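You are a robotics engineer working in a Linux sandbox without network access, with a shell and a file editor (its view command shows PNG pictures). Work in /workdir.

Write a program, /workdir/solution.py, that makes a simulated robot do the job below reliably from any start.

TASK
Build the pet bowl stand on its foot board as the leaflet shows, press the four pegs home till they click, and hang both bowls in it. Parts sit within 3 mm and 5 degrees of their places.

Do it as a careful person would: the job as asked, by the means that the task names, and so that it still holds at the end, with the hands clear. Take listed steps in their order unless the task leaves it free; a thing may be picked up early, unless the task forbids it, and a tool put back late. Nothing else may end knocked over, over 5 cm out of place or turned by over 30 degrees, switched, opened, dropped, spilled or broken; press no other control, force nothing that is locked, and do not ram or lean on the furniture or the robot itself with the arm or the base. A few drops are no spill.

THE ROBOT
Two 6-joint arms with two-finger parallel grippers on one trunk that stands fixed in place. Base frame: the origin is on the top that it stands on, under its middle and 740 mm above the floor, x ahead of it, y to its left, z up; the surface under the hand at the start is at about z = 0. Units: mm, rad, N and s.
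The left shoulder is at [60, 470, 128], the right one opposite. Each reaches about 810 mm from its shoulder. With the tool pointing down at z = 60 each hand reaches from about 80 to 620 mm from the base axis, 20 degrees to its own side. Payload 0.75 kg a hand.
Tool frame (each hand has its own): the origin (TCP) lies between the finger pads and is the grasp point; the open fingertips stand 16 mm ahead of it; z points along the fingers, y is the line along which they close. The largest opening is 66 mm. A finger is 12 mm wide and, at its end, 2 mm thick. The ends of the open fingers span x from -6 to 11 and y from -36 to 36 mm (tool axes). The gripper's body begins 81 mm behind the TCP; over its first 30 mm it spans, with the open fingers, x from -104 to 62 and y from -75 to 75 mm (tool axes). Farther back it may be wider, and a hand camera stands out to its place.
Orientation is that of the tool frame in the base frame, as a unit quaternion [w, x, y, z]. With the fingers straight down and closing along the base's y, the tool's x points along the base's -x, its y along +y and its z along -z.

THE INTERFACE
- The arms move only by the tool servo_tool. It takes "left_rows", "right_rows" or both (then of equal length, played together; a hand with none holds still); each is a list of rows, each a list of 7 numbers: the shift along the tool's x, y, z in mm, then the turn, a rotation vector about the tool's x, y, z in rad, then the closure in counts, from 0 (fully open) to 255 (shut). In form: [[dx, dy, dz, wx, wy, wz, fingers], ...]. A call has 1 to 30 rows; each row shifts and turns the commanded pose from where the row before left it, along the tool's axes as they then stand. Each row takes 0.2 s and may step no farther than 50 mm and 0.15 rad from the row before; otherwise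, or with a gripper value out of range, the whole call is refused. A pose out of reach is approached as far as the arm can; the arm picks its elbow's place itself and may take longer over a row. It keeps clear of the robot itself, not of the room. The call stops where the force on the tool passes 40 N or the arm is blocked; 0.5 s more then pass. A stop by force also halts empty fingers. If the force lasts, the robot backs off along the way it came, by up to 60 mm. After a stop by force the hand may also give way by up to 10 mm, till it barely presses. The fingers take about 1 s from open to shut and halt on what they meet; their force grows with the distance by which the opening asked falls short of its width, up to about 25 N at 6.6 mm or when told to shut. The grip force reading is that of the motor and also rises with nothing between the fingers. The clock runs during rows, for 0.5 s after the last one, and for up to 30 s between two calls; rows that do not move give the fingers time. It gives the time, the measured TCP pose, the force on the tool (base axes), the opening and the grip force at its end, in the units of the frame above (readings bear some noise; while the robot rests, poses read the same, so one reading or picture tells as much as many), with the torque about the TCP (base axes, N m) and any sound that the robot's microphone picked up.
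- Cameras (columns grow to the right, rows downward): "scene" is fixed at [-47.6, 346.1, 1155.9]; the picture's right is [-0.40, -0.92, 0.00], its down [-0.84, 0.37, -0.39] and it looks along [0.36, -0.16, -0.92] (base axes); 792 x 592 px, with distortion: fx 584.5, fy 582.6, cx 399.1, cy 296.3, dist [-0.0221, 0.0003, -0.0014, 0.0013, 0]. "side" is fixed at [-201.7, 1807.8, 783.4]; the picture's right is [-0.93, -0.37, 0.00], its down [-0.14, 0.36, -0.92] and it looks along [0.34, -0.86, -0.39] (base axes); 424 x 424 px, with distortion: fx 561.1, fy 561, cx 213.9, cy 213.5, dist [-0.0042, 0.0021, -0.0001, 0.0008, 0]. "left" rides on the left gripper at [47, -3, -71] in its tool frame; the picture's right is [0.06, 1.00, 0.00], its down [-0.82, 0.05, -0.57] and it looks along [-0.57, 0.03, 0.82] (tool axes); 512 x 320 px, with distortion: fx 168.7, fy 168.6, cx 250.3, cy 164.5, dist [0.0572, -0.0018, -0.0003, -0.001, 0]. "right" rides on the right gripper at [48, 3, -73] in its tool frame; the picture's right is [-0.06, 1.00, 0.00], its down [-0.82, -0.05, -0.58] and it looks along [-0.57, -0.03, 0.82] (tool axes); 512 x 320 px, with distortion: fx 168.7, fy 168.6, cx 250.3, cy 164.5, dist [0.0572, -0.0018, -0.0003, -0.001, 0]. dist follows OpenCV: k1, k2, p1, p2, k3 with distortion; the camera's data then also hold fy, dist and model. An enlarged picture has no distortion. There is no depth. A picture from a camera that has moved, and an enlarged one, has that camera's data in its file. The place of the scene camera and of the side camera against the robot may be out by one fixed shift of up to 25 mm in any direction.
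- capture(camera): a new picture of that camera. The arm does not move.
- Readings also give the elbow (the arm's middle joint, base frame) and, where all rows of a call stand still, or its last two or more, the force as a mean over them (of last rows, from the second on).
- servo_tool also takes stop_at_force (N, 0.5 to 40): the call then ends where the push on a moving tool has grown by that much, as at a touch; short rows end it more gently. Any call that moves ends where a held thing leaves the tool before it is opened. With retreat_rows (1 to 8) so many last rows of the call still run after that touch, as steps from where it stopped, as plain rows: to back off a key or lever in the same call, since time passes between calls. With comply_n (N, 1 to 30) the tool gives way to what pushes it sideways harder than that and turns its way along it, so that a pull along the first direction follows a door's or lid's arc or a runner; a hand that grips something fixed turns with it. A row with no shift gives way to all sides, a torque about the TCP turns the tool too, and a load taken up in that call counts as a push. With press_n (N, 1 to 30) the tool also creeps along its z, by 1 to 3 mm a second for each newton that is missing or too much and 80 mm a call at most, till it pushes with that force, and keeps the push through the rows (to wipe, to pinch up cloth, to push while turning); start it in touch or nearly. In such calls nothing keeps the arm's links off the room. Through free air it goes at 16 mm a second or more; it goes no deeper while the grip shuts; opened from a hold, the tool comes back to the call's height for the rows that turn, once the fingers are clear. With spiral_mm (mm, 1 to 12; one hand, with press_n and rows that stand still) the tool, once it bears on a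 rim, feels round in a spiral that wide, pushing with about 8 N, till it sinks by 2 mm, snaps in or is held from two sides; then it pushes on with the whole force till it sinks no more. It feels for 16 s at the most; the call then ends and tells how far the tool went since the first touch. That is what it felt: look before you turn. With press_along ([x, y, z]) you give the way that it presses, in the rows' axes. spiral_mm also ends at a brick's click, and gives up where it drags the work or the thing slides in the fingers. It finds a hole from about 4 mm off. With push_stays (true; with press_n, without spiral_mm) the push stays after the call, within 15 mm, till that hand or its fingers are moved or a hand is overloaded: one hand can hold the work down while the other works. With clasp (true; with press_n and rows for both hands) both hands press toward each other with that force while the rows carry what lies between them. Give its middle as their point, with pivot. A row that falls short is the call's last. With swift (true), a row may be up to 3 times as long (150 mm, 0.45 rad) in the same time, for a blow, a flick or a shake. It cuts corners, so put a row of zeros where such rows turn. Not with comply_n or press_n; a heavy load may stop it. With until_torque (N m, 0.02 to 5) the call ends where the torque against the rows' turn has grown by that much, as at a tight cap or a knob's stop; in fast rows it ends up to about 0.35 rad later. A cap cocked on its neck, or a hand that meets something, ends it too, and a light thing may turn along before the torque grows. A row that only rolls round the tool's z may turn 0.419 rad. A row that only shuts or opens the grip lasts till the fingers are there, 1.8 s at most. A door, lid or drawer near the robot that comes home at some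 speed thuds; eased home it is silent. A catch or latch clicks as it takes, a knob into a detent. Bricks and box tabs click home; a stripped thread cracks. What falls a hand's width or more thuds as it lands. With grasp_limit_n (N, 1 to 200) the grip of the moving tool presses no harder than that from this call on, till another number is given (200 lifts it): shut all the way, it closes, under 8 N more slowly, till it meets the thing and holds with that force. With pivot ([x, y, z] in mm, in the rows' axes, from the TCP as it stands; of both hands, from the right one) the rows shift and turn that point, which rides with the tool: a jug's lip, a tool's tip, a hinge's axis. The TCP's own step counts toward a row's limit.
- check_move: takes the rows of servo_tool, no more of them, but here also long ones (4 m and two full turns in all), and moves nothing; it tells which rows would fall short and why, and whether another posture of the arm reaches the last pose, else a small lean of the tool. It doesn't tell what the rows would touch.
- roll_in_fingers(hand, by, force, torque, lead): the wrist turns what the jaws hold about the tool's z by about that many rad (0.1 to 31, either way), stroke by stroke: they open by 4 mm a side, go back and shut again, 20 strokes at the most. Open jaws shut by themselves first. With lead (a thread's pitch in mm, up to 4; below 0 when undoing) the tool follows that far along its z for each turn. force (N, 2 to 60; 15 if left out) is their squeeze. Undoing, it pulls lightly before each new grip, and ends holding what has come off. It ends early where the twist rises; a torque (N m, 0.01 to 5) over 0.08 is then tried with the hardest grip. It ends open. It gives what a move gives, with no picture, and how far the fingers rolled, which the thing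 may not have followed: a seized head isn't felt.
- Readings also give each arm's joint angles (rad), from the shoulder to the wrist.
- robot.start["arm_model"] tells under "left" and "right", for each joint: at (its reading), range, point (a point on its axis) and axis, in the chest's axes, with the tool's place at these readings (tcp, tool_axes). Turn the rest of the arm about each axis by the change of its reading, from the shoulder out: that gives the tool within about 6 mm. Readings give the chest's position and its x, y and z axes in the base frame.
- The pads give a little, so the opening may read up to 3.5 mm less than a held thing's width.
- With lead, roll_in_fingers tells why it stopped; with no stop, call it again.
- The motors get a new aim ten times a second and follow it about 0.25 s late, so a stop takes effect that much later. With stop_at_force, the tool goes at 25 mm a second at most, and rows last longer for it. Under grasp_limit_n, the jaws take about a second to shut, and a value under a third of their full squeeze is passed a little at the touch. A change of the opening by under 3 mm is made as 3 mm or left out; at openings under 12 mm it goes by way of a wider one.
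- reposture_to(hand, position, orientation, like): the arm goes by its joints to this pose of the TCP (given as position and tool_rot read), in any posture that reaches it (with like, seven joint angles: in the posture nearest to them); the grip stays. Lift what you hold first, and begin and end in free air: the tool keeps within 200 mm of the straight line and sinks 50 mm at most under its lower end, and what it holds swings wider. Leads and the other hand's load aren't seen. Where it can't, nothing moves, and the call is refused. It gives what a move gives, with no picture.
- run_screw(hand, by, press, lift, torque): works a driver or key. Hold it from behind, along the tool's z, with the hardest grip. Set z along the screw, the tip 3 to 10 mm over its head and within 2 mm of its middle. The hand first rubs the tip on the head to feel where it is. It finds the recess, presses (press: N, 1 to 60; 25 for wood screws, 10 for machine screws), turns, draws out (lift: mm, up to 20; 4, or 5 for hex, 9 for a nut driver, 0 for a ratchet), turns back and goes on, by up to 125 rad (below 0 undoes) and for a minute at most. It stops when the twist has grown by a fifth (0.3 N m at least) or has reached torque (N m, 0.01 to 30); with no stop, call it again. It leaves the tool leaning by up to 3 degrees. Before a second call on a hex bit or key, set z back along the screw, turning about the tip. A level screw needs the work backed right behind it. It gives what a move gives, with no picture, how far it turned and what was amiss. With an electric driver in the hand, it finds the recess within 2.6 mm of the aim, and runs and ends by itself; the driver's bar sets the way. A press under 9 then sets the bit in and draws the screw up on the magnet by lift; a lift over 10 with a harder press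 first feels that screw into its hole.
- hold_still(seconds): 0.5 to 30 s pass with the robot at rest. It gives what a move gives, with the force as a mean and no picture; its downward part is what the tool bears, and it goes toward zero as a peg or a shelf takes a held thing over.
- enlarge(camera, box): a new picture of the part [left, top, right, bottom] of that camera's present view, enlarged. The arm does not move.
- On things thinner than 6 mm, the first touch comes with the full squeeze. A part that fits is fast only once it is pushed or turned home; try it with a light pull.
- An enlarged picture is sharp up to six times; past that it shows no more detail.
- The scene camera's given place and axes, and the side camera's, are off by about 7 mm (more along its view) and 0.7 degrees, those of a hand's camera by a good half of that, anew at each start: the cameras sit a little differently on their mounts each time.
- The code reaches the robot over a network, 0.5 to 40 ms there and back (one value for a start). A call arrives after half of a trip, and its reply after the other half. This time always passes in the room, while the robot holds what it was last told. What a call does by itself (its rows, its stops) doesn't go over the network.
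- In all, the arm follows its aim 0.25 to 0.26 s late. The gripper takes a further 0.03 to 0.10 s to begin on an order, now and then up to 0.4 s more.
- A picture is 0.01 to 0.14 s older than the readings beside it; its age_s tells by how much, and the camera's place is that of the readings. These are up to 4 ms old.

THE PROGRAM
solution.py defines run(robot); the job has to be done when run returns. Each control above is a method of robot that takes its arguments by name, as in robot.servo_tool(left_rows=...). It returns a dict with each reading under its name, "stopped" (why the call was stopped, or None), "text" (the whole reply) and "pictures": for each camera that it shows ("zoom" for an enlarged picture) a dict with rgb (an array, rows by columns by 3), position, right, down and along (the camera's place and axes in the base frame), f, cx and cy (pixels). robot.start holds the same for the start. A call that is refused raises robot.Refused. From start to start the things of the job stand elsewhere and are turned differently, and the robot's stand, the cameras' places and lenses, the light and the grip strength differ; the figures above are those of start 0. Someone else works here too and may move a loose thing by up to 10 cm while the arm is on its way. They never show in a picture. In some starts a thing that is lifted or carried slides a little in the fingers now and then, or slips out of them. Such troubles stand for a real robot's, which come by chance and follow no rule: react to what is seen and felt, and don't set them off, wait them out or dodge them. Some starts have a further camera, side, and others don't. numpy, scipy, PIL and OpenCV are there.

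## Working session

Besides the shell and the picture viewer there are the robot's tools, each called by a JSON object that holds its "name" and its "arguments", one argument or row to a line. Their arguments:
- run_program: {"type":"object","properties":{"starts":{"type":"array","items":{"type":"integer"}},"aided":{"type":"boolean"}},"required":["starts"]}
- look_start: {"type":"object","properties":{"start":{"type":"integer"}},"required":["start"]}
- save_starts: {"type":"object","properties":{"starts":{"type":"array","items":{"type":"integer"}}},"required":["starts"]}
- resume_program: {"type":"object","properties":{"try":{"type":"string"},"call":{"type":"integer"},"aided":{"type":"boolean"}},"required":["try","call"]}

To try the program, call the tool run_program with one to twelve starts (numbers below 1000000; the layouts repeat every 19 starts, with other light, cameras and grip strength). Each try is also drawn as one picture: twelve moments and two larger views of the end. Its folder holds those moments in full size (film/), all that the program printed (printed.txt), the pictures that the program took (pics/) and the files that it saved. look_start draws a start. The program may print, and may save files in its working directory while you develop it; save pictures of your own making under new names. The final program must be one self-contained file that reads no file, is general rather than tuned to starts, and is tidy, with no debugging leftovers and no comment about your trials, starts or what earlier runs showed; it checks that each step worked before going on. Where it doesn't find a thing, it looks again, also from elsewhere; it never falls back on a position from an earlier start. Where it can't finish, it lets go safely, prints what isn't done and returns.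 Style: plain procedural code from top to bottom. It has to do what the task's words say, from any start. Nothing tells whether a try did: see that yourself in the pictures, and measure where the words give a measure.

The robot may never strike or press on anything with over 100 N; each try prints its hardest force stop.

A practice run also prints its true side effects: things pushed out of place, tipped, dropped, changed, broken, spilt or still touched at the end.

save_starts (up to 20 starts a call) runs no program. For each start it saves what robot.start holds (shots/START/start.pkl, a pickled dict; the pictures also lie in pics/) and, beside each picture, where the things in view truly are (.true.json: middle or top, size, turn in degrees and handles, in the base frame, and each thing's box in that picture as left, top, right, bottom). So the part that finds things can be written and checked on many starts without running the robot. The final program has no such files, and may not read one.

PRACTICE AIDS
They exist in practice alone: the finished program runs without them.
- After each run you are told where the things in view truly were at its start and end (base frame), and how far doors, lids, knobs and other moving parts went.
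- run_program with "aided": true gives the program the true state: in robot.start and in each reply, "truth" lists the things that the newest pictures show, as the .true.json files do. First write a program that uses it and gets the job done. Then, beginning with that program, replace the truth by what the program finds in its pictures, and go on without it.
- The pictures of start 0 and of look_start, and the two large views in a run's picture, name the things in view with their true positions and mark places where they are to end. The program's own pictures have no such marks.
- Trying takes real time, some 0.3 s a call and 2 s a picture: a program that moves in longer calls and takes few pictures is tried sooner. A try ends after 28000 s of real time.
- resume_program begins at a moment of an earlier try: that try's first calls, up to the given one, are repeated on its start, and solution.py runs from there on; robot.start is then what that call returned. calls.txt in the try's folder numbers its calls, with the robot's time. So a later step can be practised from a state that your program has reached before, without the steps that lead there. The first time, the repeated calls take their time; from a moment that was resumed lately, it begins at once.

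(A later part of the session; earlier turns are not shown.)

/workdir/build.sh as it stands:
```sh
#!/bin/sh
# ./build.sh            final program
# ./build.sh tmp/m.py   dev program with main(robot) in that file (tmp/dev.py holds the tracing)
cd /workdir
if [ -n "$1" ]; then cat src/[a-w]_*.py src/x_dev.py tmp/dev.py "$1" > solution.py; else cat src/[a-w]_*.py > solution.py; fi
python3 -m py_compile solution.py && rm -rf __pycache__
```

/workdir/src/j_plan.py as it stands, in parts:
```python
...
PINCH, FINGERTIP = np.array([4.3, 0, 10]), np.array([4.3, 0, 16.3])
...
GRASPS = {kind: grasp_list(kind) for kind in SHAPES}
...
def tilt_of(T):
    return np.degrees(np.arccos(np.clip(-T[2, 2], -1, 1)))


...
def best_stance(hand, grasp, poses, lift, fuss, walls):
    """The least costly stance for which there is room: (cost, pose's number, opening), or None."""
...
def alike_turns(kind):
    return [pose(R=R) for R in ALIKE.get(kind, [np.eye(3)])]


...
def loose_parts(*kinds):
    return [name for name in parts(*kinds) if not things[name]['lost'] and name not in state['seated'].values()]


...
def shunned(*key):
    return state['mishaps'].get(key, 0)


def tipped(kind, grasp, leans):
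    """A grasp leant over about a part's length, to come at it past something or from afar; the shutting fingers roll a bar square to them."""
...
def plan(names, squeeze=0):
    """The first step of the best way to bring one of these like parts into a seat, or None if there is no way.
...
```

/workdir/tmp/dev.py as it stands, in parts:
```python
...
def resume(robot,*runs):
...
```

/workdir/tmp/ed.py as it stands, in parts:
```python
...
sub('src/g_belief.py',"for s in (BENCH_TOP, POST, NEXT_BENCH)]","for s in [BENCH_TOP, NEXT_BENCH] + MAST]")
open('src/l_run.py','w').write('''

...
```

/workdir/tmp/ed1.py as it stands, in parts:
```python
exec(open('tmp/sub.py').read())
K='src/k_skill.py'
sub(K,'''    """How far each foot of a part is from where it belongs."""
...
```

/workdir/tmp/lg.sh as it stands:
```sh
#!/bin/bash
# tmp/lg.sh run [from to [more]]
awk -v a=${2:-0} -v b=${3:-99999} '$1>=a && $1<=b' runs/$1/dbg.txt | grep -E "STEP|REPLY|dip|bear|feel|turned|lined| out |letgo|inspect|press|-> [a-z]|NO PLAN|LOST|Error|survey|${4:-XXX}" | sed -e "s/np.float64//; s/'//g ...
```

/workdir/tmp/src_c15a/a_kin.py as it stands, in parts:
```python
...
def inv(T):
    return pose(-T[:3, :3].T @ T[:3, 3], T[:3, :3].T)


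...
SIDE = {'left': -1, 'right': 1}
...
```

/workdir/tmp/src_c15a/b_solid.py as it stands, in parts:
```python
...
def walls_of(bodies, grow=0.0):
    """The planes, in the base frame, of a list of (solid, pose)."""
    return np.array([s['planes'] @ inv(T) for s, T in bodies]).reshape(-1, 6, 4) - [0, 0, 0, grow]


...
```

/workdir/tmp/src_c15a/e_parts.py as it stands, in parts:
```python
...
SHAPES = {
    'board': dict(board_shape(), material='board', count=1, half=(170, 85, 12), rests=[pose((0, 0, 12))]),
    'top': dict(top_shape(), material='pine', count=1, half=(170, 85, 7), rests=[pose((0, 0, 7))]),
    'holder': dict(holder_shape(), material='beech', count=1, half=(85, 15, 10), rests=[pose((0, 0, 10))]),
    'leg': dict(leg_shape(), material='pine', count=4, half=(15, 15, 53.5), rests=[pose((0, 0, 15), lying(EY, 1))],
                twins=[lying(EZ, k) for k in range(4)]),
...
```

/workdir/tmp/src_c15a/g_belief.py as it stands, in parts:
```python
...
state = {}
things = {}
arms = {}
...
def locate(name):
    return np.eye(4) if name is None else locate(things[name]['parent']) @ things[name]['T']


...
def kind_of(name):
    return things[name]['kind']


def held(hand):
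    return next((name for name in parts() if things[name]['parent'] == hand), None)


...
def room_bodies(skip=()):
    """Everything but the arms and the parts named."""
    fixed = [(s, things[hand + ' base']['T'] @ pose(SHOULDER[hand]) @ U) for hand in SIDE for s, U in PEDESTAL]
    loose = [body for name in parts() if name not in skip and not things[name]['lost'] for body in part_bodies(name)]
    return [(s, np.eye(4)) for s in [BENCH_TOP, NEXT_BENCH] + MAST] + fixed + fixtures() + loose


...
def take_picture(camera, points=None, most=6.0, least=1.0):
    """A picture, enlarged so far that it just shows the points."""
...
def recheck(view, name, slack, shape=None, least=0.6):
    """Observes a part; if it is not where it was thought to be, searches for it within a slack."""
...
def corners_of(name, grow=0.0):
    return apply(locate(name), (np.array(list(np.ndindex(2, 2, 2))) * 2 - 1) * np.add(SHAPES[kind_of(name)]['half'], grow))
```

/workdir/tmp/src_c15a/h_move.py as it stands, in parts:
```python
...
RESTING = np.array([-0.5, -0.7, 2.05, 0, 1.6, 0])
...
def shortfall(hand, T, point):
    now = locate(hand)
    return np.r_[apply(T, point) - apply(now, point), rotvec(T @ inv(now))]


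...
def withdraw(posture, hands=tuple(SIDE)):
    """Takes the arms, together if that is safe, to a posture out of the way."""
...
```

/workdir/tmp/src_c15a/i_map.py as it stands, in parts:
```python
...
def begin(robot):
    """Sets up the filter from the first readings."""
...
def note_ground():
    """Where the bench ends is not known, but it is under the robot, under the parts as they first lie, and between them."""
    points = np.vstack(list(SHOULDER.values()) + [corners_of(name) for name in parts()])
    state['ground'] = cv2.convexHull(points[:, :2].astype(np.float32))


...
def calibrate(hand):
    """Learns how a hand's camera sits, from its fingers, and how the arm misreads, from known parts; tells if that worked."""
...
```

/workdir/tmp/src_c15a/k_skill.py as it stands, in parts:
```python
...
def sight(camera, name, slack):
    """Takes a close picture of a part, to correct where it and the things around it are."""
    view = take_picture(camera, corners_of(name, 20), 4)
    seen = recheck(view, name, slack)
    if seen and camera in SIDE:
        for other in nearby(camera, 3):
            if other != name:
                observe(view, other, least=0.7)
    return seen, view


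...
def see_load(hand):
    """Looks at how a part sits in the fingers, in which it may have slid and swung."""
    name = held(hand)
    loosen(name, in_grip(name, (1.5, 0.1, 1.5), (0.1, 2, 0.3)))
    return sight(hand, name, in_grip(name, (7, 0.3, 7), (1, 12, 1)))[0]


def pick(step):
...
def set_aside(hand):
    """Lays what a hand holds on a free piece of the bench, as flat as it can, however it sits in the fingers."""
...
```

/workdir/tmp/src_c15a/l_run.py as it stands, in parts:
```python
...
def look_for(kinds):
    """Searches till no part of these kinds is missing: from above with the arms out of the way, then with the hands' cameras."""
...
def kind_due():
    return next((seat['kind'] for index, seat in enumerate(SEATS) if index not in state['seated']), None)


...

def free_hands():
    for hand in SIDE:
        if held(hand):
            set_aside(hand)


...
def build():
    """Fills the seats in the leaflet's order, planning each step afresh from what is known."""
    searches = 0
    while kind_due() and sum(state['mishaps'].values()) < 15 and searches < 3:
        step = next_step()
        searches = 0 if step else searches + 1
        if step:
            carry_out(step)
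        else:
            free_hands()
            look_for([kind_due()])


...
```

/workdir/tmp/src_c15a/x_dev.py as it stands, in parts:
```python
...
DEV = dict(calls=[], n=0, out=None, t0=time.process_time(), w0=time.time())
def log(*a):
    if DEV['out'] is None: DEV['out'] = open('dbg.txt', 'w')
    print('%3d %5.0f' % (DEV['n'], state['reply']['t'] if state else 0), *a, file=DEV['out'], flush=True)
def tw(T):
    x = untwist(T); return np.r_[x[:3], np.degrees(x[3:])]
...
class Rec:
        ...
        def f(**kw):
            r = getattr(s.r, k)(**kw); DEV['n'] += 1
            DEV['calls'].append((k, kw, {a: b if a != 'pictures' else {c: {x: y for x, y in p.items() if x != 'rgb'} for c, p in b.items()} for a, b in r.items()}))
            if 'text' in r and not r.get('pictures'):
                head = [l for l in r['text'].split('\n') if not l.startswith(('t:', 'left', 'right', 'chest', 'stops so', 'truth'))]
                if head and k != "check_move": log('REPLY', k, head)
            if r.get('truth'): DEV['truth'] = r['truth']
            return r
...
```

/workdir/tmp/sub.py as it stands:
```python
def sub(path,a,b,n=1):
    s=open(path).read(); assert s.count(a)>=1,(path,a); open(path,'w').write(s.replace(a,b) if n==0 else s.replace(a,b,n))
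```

{"name": "resume_program", "arguments": {
  "try": "046_start303",
  "call": 596
}}

```text
start 303: the program ran to its end; ended at 726 s after 130 calls; force stops 0; side effects: none; picture: runs/047_start303/film.png
truly, at the start (base frame, mm): foot board middle [202.0, 110.0, 12.0], turned -70.0 degrees; stand leg middle [203.0, -318.0, 15.0], turned -163.0 degrees; stand leg middle [275.0, -332.0, 15.0], turned -152.0 degrees; stand leg middle [338.0, -216.0, 15.0], turned -171.0 degrees; stand leg middle [436.0, -325.0, 15.0], turned 178.0 degrees; long rail middle [461.0, 90.0, 14.0], turned -91.0 degrees; end rail middle [184.0, 391.0, 14.0], turned -97.0 degrees; long rail middle [503.0, 102.0, 14.0], turned -89.0 degrees; end rail middle [342.0, 581.0, 14.0], turned -163.0 degrees; narrow cross rail middle [621.0, -273.0, 10.0], turned 89.0 degrees; two-hole stand top middle [395.0, 400.0, 7.0], turned 0.0 degrees; steel pet bowl middle [166.0, -170.0, 20.0], turned 90.0 degrees; steel pet bowl middle [475.0, -152.0, 20.0], turned -84.0 degrees; dark peg middle [385.0, -52.0, 7.0], turned -68.0 degrees; dark peg middle [372.0, 44.0, 7.0], turned 154.0 degrees; dark peg middle [560.0, 240.0, 7.0], turned 38.0 degrees
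truly, at the end (base frame, mm): foot board middle [202.0, 110.0, 12.0], turned -70.0 degrees; stand leg middle [314.0, -4.0, 61.0], turned 110.0 degrees; stand leg middle [91.0, 224.0, 61.0], turned -70.0 degrees; stand leg middle [189.0, -49.0, 61.0], turned 20.0 degrees; stand leg middle [215.0, 269.0, 61.0], turned -160.0 degrees; long rail middle [140.0, 88.0, 100.0], turned -70.0 degrees; end rail middle [252.0, -27.0, 100.0], turned -160.0 degrees; long rail middle [265.0, 132.0, 100.0], turned 110.0 degrees; end rail middle [153.0, 246.0, 100.0], turned -160.0 degrees; narrow cross rail middle [202.0, 110.0, 104.0], turned 20.0 degrees; two-hole stand top middle [395.0, 400.0, 7.0], turned 0.0 degrees; steel pet bowl middle [166.0, -170.0, 20.0], turned 90.0 degrees; steel pet bowl middle [475.0, -152.0, 20.0], turned -84.0 degrees; dark peg middle [385.0, -52.0, 7.0], turned -68.0 degrees; dark peg middle [316.0, 268.0, 7.0], turned 121.0 degrees; dark peg middle [560.0, 240.0, 7.0], turned 38.0 degrees
resume 046_start303/ck_596.pkl
seated 9 cpu 15 wall 648
```

```bash
cd /workdir; tmp/lg.sh 047_start303 0 99999 'take|grip|obs right cross' | cut -c1-170 | head -40; tmp/lg.sh 046_start301 | grep -n -B22 -A22 'NO PLAN' | cut -c1-170 | tail -50
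```

```text
596 627 STEP pick right cross rail 35.852300226628465 [(right, 21)] 5.0 cpu 3
598 634 obs right cross rail True 0.90 [ 1.7 0.7 2.7 -0.4 0.3 0. ] prior [1.1 1.2 1.2 1.9 1.1 1.2]
600 636 obs right cross rail True 0.93 [ 0.7 0.1 -0.2 1.2 0.3 -0.1] prior [0.6 0.4 0.6 1.2 0.4 0.3]
602 637 obs right cross rail True 0.92 [ 0.2 -0.1 -0.2 0.8 -0. -0. ] prior [0.5 0.3 0.5 0.9 0.3 0.2]
606 641 grip right 0 -> 12.8 
606 641 take right cross rail . -> True 
608 643 obs right cross rail True 0.93 [ 1.2 0. -0.2 -0.7 1.5 0.2] prior [1.9 0.7 2.3 0.8 2.8 1.2]
608 643 STEP place right 9 40.8 [(right, 60)] 1.4 cpu 1
610 650 obs right cross rail True 0.90 [-1. -0. 1.1 -0.5 1.1 -0.2] prior [2.3 0.3 1.9 0.7 2.1 0.4]
614 654 obs right cross rail True 0.93 [-0.8 -0. 0.1 -0.5 0.4 -0.2] prior [2. 0.1 0.4 0.6 0.4 0.2]
618 656 obs right cross rail True 0.90 [ 0.9 -0. -0.1 -0.4 0.4 -0.1] prior [0.7 0.1 0.3 0.6 0.3 0.2]
625 660 obs right cross rail True 0.89 [ 0.9 0.1 0.1 -0.4 0. -0.2] prior [0.6 0.1 0.3 0.5 0.3 0.2]
629 665 lined 60.0 tilt 25 [[-0.7 0.0 33.7] [-1.2 -0.8 22.9]] [-0.5 5. -0.4]
630 666 dip 7.9 [[-1.7 0.2 26.6] [-2.2 -0.4 16.1]] [ 0.1 4.9 -0.3] F [-0.1, -11.8, -1.6]
632 666 obs right cross rail True 0.97 [ 0.7 -0.1 -1.1 0. -1.1 0. ] prior [1. 0.2 2.3 0.5 4. 0.3]
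632 666 obs right cross rail True 0.96 [ 0.6 -0.1 -1.2 0. -1.1 0. ] prior [1. 0.2 2.3 0.5 4. 0.3]
632 666 out [1 0] 0 [[-1.5 0.2 24.5] [-1.9 -0.4 16.5]] [ 0.2 3.7 -0.3]
636 668 obs right cross rail True 0.95 [ 0.7 -0. -0.1 0. 0.1 -0. ] prior [0.9 0.1 0.4 0.5 0.5 0.2]
641 671 obs right cross rail True 0.89 [ 0.7 0. 0. -0.3 0.1 -0.1] prior [0.4 0.1 0.3 0.5 0.3 0.2]
644 674 lined -60.0 tilt 26 [[0.9 0.3 24.4] [0.4 -0.7 13.6]] [ 0. 5.1 -0.5]
645 675 dip 9.4 [[-0.9 0.4 19.1] [-1.4 -1.0 8.1]] [ 0.2 5.2 -0.7] F [-1.0, -4.3, 2.5]
646 676 dip 4.1 [[-0.9 0.4 18.7] [-1.5 -1.1 7.7]] [ 0.2 5.2 -0.7] F [-1.4, -4.6, 3.3]
648 676 obs right cross rail True 0.84 [ 0.1 0.1 0.2 -0.1 1.3 -0.3] prior [0.9 0.2 2.2 0.5 4. 0.3]
648 676 out [1 0] 0 [[-1.2 0.4 20.5] [-2.0 -1.3 6.8]] [ 0.1 6.4 -0.8]
652 678 obs right cross rail True 0.97 [ 1.1 -0. -0.3 -0.1 -0.1 -0.1] prior [2.6 0.1 0.4 0.5 0.5 0.2]
656 680 obs right cross rail True 0.91 [ 1.2 0.2 0.2 0. -0.4 -0.1] prior [2.2 0.1 0.3 0.5 0.4 0.2]
659 683 lined -60.0 tilt 24 [[0.9 1.0 22.7] [0.5 0.3 13.6]] [-0.1 4.3 -0.3]
660 685 dip 7.7 [[-0.3 1.0 19.5] [-0.8 0.7 9.8]] [ 0.2 4.6 -0.1] F [-0.8, 2.6, 5.2]
661 686 dip 4.5 [[-0.4 1.0 16.5] [-0.8 0.8 6.9]] [ 0.4 4.5 -0.1] F [-0.6, -8.5, 0.7]
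663 686 obs right cross rail True 0.92 [-0.1 0. 0.5 -0. 0.4 0.1] prior [0.6 0.2 0.4 0.5 0.5 0.3]
663 686 out [1 0] 1 [[-1.0 0.8 20.2] [-1.9 0.8 6.0]] [ 0.4 6.8 -0. ]
667 688 obs right cross rail True 0.97 [ 1.3 0. 0.5 -0. 0.3 0. ] prior [2.6 0.1 0.3 0.4 0.4 0.2]
671 690 obs right cross rail True 0.95 [ 0.7 0.2 0.2 -0.1 0.1 -0.1] prior [2.2 0.1 0.3 0.4 0.3 0.2]
671 690 lined -60.0 tilt 22 [[1.3 -0.2 23.7] [0.6 -0.6 13.7]] [-0.2 4.8 -0.2]
672 692 dip 8.7 [[0.7 -0.7 19.1] [0.0 -0.8 9.2]] [ 0. 4.7 -0. ] F [-0.2, 2.5, 3.5]
673 693 dip 4.1 [[0.4 -0.8 18.7] [-0.2 -0.8 8.6]] [ 0.1 4.8 -0. ] F [-0.6, -3.8, 2.7]
675 693 obs right cross rail True 0.92 [ 0.8 0. 0.3 -0. 0.1 0. ] prior [2.1 0.2 2.1 0.4 4. 0.3]
675 693 out [1 0] 0 [[0.6 -1.0 19.4] [-0.2 -1.0 9.0]] [0.1 5. 0. ]
679 694 obs right cross rail True 0.95 [ 0.8 0. 0.2 -0. 0. 0. ] prior [3.1 0.1 0.4 0.4 0.5 0.2]
683 697 obs right cross rail True 0.95 [ 0.2 0.1 -0.1 -0.1 0. -0.1] prior [2.5 0.1 0.3 0.4 0.4 0.2]
139-585 627 out [0 0] 0 [[-0.5 0.0 0.2] [-0.1 -0.0 0.7]] [ 0.1 -0.3 -0. ]
140-585 627 letgo [[-0.5 0.0 0.2] [-0.1 -0.0 0.7]] [ 0.1 -0.3 -0. ] F [6.0, -14.8, 0.5]
141-591 631 inspect True [[-0.3 -0.5 -0.4] [-0.2 -0.5 -0.1]] [-1.7 -0.2 -0. ] sd [0.3 0.2 0.2 0.7 0.3 0.2]
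142-591 631 STEP pick right cross rail 42 [(right, 1), (left, 0)] 1.0 cpu 0
143-603 648 STEP put down right 40.8 [(right, 60), (left, 0)] 1.0 cpu 0
144-608 658 dip 3.6 
145-608 658 letgo
146-612 663 STEP pick left cross rail 42 [(left, 5)] 0.0 cpu 0
147-624 682 STEP place left 9 40.8 [(left, 60)] 0.0 cpu 0
148-637 694 lined 60.0 tilt 4 [[-1.0 0.7 33.9] [-1.5 0.2 23.7]] [-0.1 4.9 -0.2]
149-638 696 dip 8.7 [[-0.9 0.6 23.2] [-1.2 0.1 14.9]] [-0.9 4. -0.2] F [-1.7, 2.7, 0.9]
150-640 696 out [1 0] 0 [[-0.9 0.6 23.8] [-1.2 0.3 15.4]] [-1. 4. -0.1]
151-646 698 lined -60.0 tilt 3 [[1.5 0.2 22.8] [1.3 0.1 15.1]] [-0.3 3.7 -0. ]
152-647 700 dip 7.8 [[2.8 0.4 14.0] [2.6 0.3 7.5]] [-0.6 3.1 -0. ] F [0.5, -0.4, 3.7]
153-649 700 out [0 0] 0 [[2.8 0.4 14.1] [2.7 0.3 7.7]] [-0.6 3.1 -0. ]
154-652 702 out [0 0] 0 [[1.3 0.2 3.5] [1.3 0.4 2.5]] [0.1 0.5 0.1]
155-652 702 letgo [[1.3 0.2 3.5] [1.3 0.4 2.5]] [0.1 0.5 0.1] F [-4.7, 4.8, 0.3]
156-661 711 inspect True [[3.8 -0.3 2.5] [-0.2 1.0 1.9]] [2.2 0.2 0.6] sd [0.3 0.4 0.3 1.1 0.4 0.3]
157-665 714 inspect True [[4.1 -0.3 0.3] [0.0 -0.2 2.6]] [ 0.2 -1. 0.1] sd [0.4 0.5 0.4 1.1 0.3 0.3]
158-665 714 make_sure left cross rail 9 -> not in its seat cpu 4.3
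159-665 714 place . -> not in its seat cpu 6.8
160-677 729 survey -> . cpu 1.6
161:677 729 NO PLAN cross rail
162-686 729 survey . -> . cpu 1.6
163-686 729 enter . cross rail . . -> cross rail 
164-686 729 STEP pick left cross rail 42 [(left, 0)] 1.0 cpu 0
165-690 746 close_in left cross rail . 42 -> not there 
166-690 746 pick . -> not there 
167-692 746 inspect True sd [0.3 0.5 0.4 1.3 0.4 0.3]
168-695 751 inspect True sd [0.5 0.6 0.5 1.1 0.5 0.3]
169-695 751 make_sure left cross rail 9 -> not in its seat cpu 1.3
170-695 751 STEP pick left cross rail 42 [(left, 5)] 0.5 cpu 0
171-705 763 STEP place left 9 40.8 [(left, 60)] 0.5 cpu 0
172-717 773 lined 60.0 tilt 4 [[-1.5 0.6 34.9] [-1.5 0.7 24.6]] [0.5 4.9 0. ]
173-718 775 dip 9.6 [[-0.8 0.7 23.2] [-0.7 0.5 14.4]] [-0.6 4.1 -0.1] F [-0.1, -0.8, 2.6]
174-720 775 out [1 0] 0 [[-1.0 0.8 23.7] [-1.0 0.7 14.5]] [-0.3 4.3 -0.1]
175-726 776 lined -60.0 tilt 3 [[1.6 0.6 24.1] [1.7 0.8 15.5]] [0.7 4. 0.1]
176-727 778 dip 9.1 [[2.4 0.8 14.8] [2.6 0.9 7.4]] [0.1 3.4 0.1] F [-0.1, 0.2, 1.5]
177-729 778 out [0 0] 0 [[2.2 0.8 14.6] [2.4 1.0 7.3]] [0.3 3.4 0.1]
178-732 780 out [0 0] 0 [[0.4 0.7 2.8] [0.8 0.9 2.1]] [0.4 0.2 0.1]
179-732 780 letgo [[0.4 0.7 2.8] [0.8 0.9 2.1]] [0.4 0.2 0.1] F [-4.5, 5.7, -1.2]
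180-738 785 inspect True [[0.1 1.1 0.3] [0.2 1.4 0.3]] [1.5 0. 0.1] sd [0.3 0.5 0.3 1.2 0.3 0.3]
181-738 785 STEP pick left top 55.5 [(left, 0)] 0.0 cpu 0
182-749 801 STEP place left 10 53.5 [(left, 14)] 0.0 cpu 0
183-762 815 lined 0.0 tilt 1 [[-0.0 -0.8 5.8] [-0.5 -0.8 4.6] [-0.0 0.2 3.6] [-0.5 0.2 2.5]] [-0.5 0.4 0.2]
```

```bash
cd /workdir && cat > tmp/m2.py <<'E'
_w=ways_to_pick
def ways_to_pick(name, walls, anyhow=False):
    kind=kind_of(name)
    if things[name]['handled'] or kind not in ('cross rail','peg') or sum(v for k,v in state['mishaps'].items() if k[0]==name)>0.9: return _w(name,walls,anyhow)
    found={}
    if not anyhow: return found
    for hand,(g,square) in itertools.product(SIDE,enumerate(GRASPS[kind])):
        for grasp in tipped(kind,square,(32,)):
            turns=[S for S in alike_turns(kind) if abs((locate(name)@S@grasp['T'])[2,1])>0.4]
            best=best_stance(hand,grasp,[locate(name)@S for S in turns],50,0.4,walls)
            if best:
                found[hand,g]=best[0]+shunned(name,hand,g),dict(do='pick',hand=hand,name=name,grasp=dict(grasp,T=turns[best[1]]@grasp['T']),opening=best[2],blame=(name,hand,g)); break
    log('forced',name,len(found))
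    return found or _w(name,walls,anyhow)
_take=take
def take(hand,name,grasp):
    log('  lean %.0f tilt %.0f'%(np.degrees(np.arcsin(locate(hand)[2,1])),tilt_of(locate(hand))),'short',shortfall(hand,locate(name)@grasp['T'],PINCH)[:3]); return _take(hand,name,grasp)
def main(robot):
    resume(robot, '046'); state['mishaps'].clear(); DEV['cap'] = 6
    DEV['until'] = 'bowl'
    build(); withdraw(RESTING)
E
./build.sh tmp/m2.py
```

```text
(no output)
```

{"name": "resume_program", "arguments": {
  "try": "046_start303",
  "call": 596
}}

```text
start 303: the program ran to its end; ended at 1179 s after 522 calls; force stops 0; side effects: none; picture: runs/048_start303/film.png
truly, at the start (base frame, mm): foot board middle [202.0, 110.0, 12.0], turned -70.0 degrees; stand leg middle [203.0, -318.0, 15.0], turned -163.0 degrees; stand leg middle [275.0, -332.0, 15.0], turned -152.0 degrees; stand leg middle [338.0, -216.0, 15.0], turned -171.0 degrees; stand leg middle [436.0, -325.0, 15.0], turned 178.0 degrees; long rail middle [461.0, 90.0, 14.0], turned -91.0 degrees; end rail middle [184.0, 391.0, 14.0], turned -97.0 degrees; long rail middle [503.0, 102.0, 14.0], turned -89.0 degrees; end rail middle [342.0, 581.0, 14.0], turned -163.0 degrees; narrow cross rail middle [621.0, -273.0, 10.0], turned 89.0 degrees; two-hole stand top middle [395.0, 400.0, 7.0], turned 0.0 degrees; steel pet bowl middle [166.0, -170.0, 20.0], turned 90.0 degrees; steel pet bowl middle [475.0, -152.0, 20.0], turned -84.0 degrees; dark peg middle [385.0, -52.0, 7.0], turned -68.0 degrees; dark peg middle [372.0, 44.0, 7.0], turned 154.0 degrees; dark peg middle [560.0, 240.0, 7.0], turned 38.0 degrees
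truly, at the end (base frame, mm): foot board middle [202.0, 110.0, 12.0], turned -70.0 degrees; stand leg middle [314.0, -4.0, 61.0], turned 110.0 degrees; stand leg middle [91.0, 224.0, 61.0], turned -70.0 degrees; stand leg middle [189.0, -49.0, 61.0], turned 20.0 degrees; stand leg middle [215.0, 269.0, 61.0], turned -160.0 degrees; long rail middle [140.0, 87.0, 100.0], turned -70.0 degrees; end rail middle [252.0, -27.0, 100.0], turned -160.0 degrees; long rail middle [264.0, 132.0, 100.0], turned 110.0 degrees; end rail middle [153.0, 246.0, 100.0], turned -160.0 degrees; narrow cross rail middle [202.0, 110.0, 104.0], turned 20.0 degrees; two-hole stand top middle [202.0, 110.0, 121.0], turned -70.0 degrees; steel pet bowl middle [166.0, -170.0, 20.0], turned 90.0 degrees; steel pet bowl middle [475.0, -152.0, 20.0], turned -84.0 degrees; dark peg middle [314.0, -4.0, 119.0], turned -126.0 degrees; dark peg middle [215.0, 269.0, 119.0], turned 162.0 degrees; dark peg middle [91.0, 224.0, 119.0], turned 166.0 degrees
resume 046_start303/ck_596.pkl
peg 4 pick not there
peg 4 pick not there
seated 14 cpu 53 wall 919
```

```bash
cd /workdir && r=$(ls runs | tail -1); echo $r; grep -E "STEP|lean|grip .* 0 ->|take |forced|-> [a-z]" runs/$r/dbg.txt | sed -e "s/np.float64//; s/'//g; s/  */ /g" | cut -c1-130 | head -70
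```

```text
048_start303
596 627 forced cross rail 0
596 627 STEP pick right cross rail 35.852300226628465 [(right, 21)] 5.0 cpu 3
604 639 lean -14 tilt 25 short [ 0.6 -1.3 1. ]
605 640 grip right 0 -> 12.8 
605 640 take right cross rail . -> True 
607 642 STEP place right 9 40.8 [(right, 60)] 1.4 cpu 1
661 688 STEP pick left top 55.5 [(left, 0)] -0.0 cpu 0
669 700 lean -0 tilt 0 short [-0.1 -0. 0.6]
670 702 grip left 0 -> 25.5 
670 702 take left top . -> True 
672 703 STEP place left 10 53.5 [(left, 14)] 0.0 cpu 0
696 726 grip left 0 -> 0.0 
712 740 centre left top 10 -> left cpu 0.9
718 744 grip left 0 -> 0.0 
745 764 centre left top 10 -> left cpu 1.6
748 764 forced peg 1 1
748 764 forced peg 2 1
748 764 STEP pick right peg 2 29 [(right, 7), (right, 4)] 5.0 cpu 2
756 780 lean 27 tilt 28 short [-1. 0.8 -0.4]
757 781 grip right 0 -> 16.5 
757 781 take right peg 2 . -> True 
759 783 STEP put down right 44.5 [(right, 13), (right, 4)] 2.0 cpu 2
767 798 forced peg 1 1
767 798 STEP pick right peg 1 29 [(right, 7), (right, 4)] 5.1 cpu 2
774 810 lean 28 tilt 28 short [-1.2 0.4 -0.8]
775 810 grip right 0 -> 16.5 
775 810 take right peg 1 . -> True 
777 812 STEP put down right 44.5 [(right, 13), (right, 4)] 2.0 cpu 2
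786 828 STEP pick right peg 2 46 [(right, 4)] 1.2 cpu 1
793 839 lean -0 tilt 38 short [-0.2 1.1 0.2]
794 840 grip right 0 -> 16.5 
794 840 take right peg 2 . -> True 
796 842 STEP place right 11 44.5 [(right, 13)] 0.9 cpu 0
859 885 grip right 0 -> 0.0 
867 896 STEP pick left peg 3 46 [(left, 4)] 1.3 cpu 1
877 910 lean 0 tilt 38 short [ 0. -0. 0.4]
878 911 grip left 0 -> 16.5 
878 911 take left peg 3 . -> True 
880 913 STEP place left 13 44.5 [(left, 13)] 0.9 cpu 0
923 950 grip left 0 -> 0.0 
930 959 STEP pick right peg 1 46 [(right, 4)] 1.3 cpu 1
939 971 lean -0 tilt 38 short [-0.5 -1.2 -0.8]
940 973 grip right 0 -> 16.5 
940 973 take right peg 1 . -> True 
942 974 STEP place right 12 44.5 [(right, 13)] 0.9 cpu 0
988 1014 grip right 0 -> 0.0 
996 1025 forced peg 4 1
996 1025 STEP pick left peg 4 29 [(left, 8), (left, 4)] 5.2 cpu 2
1002 1039 close_in left peg 4 . 29 -> not there 
1003 1042 pick . -> not there 
1014 1051 enter . peg . . -> peg 4 
1014 1051 forced peg 4 1
1014 1051 STEP pick left peg 4 29 [(left, 8), (left, 4)] 5.7 cpu 2
1020 1068 close_in left peg 4 . 29 -> not there 
1021 1070 pick . -> not there 
1032 1079 enter . peg . . -> peg 4 
1032 1079 STEP pick left peg 4 46 [(left, 5), (left, 4)] 2.2 cpu 2
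1042 1098 lean 1 tilt 20 short [-0.1 -0. 0.3]
1043 1099 grip left 0 -> 16.5 
1043 1099 take left peg 4 . -> True 
1045 1101 STEP put down left 44.5 [(left, 13), (left, 4)] 2.1 cpu 2
1053 1114 STEP pick left peg 4 46 [(left, 4)] 1.3 cpu 1
1059 1123 lean -0 tilt 38 short [-1. -1.4 -0.8]
1060 1124 grip left 0 -> 16.5 
1060 1124 take left peg 4 . -> True 
1062 1126 STEP place left 14 44.5 [(left, 13)] 1.0 cpu 0
1110 1168 grip left 0 -> 0.0 
```

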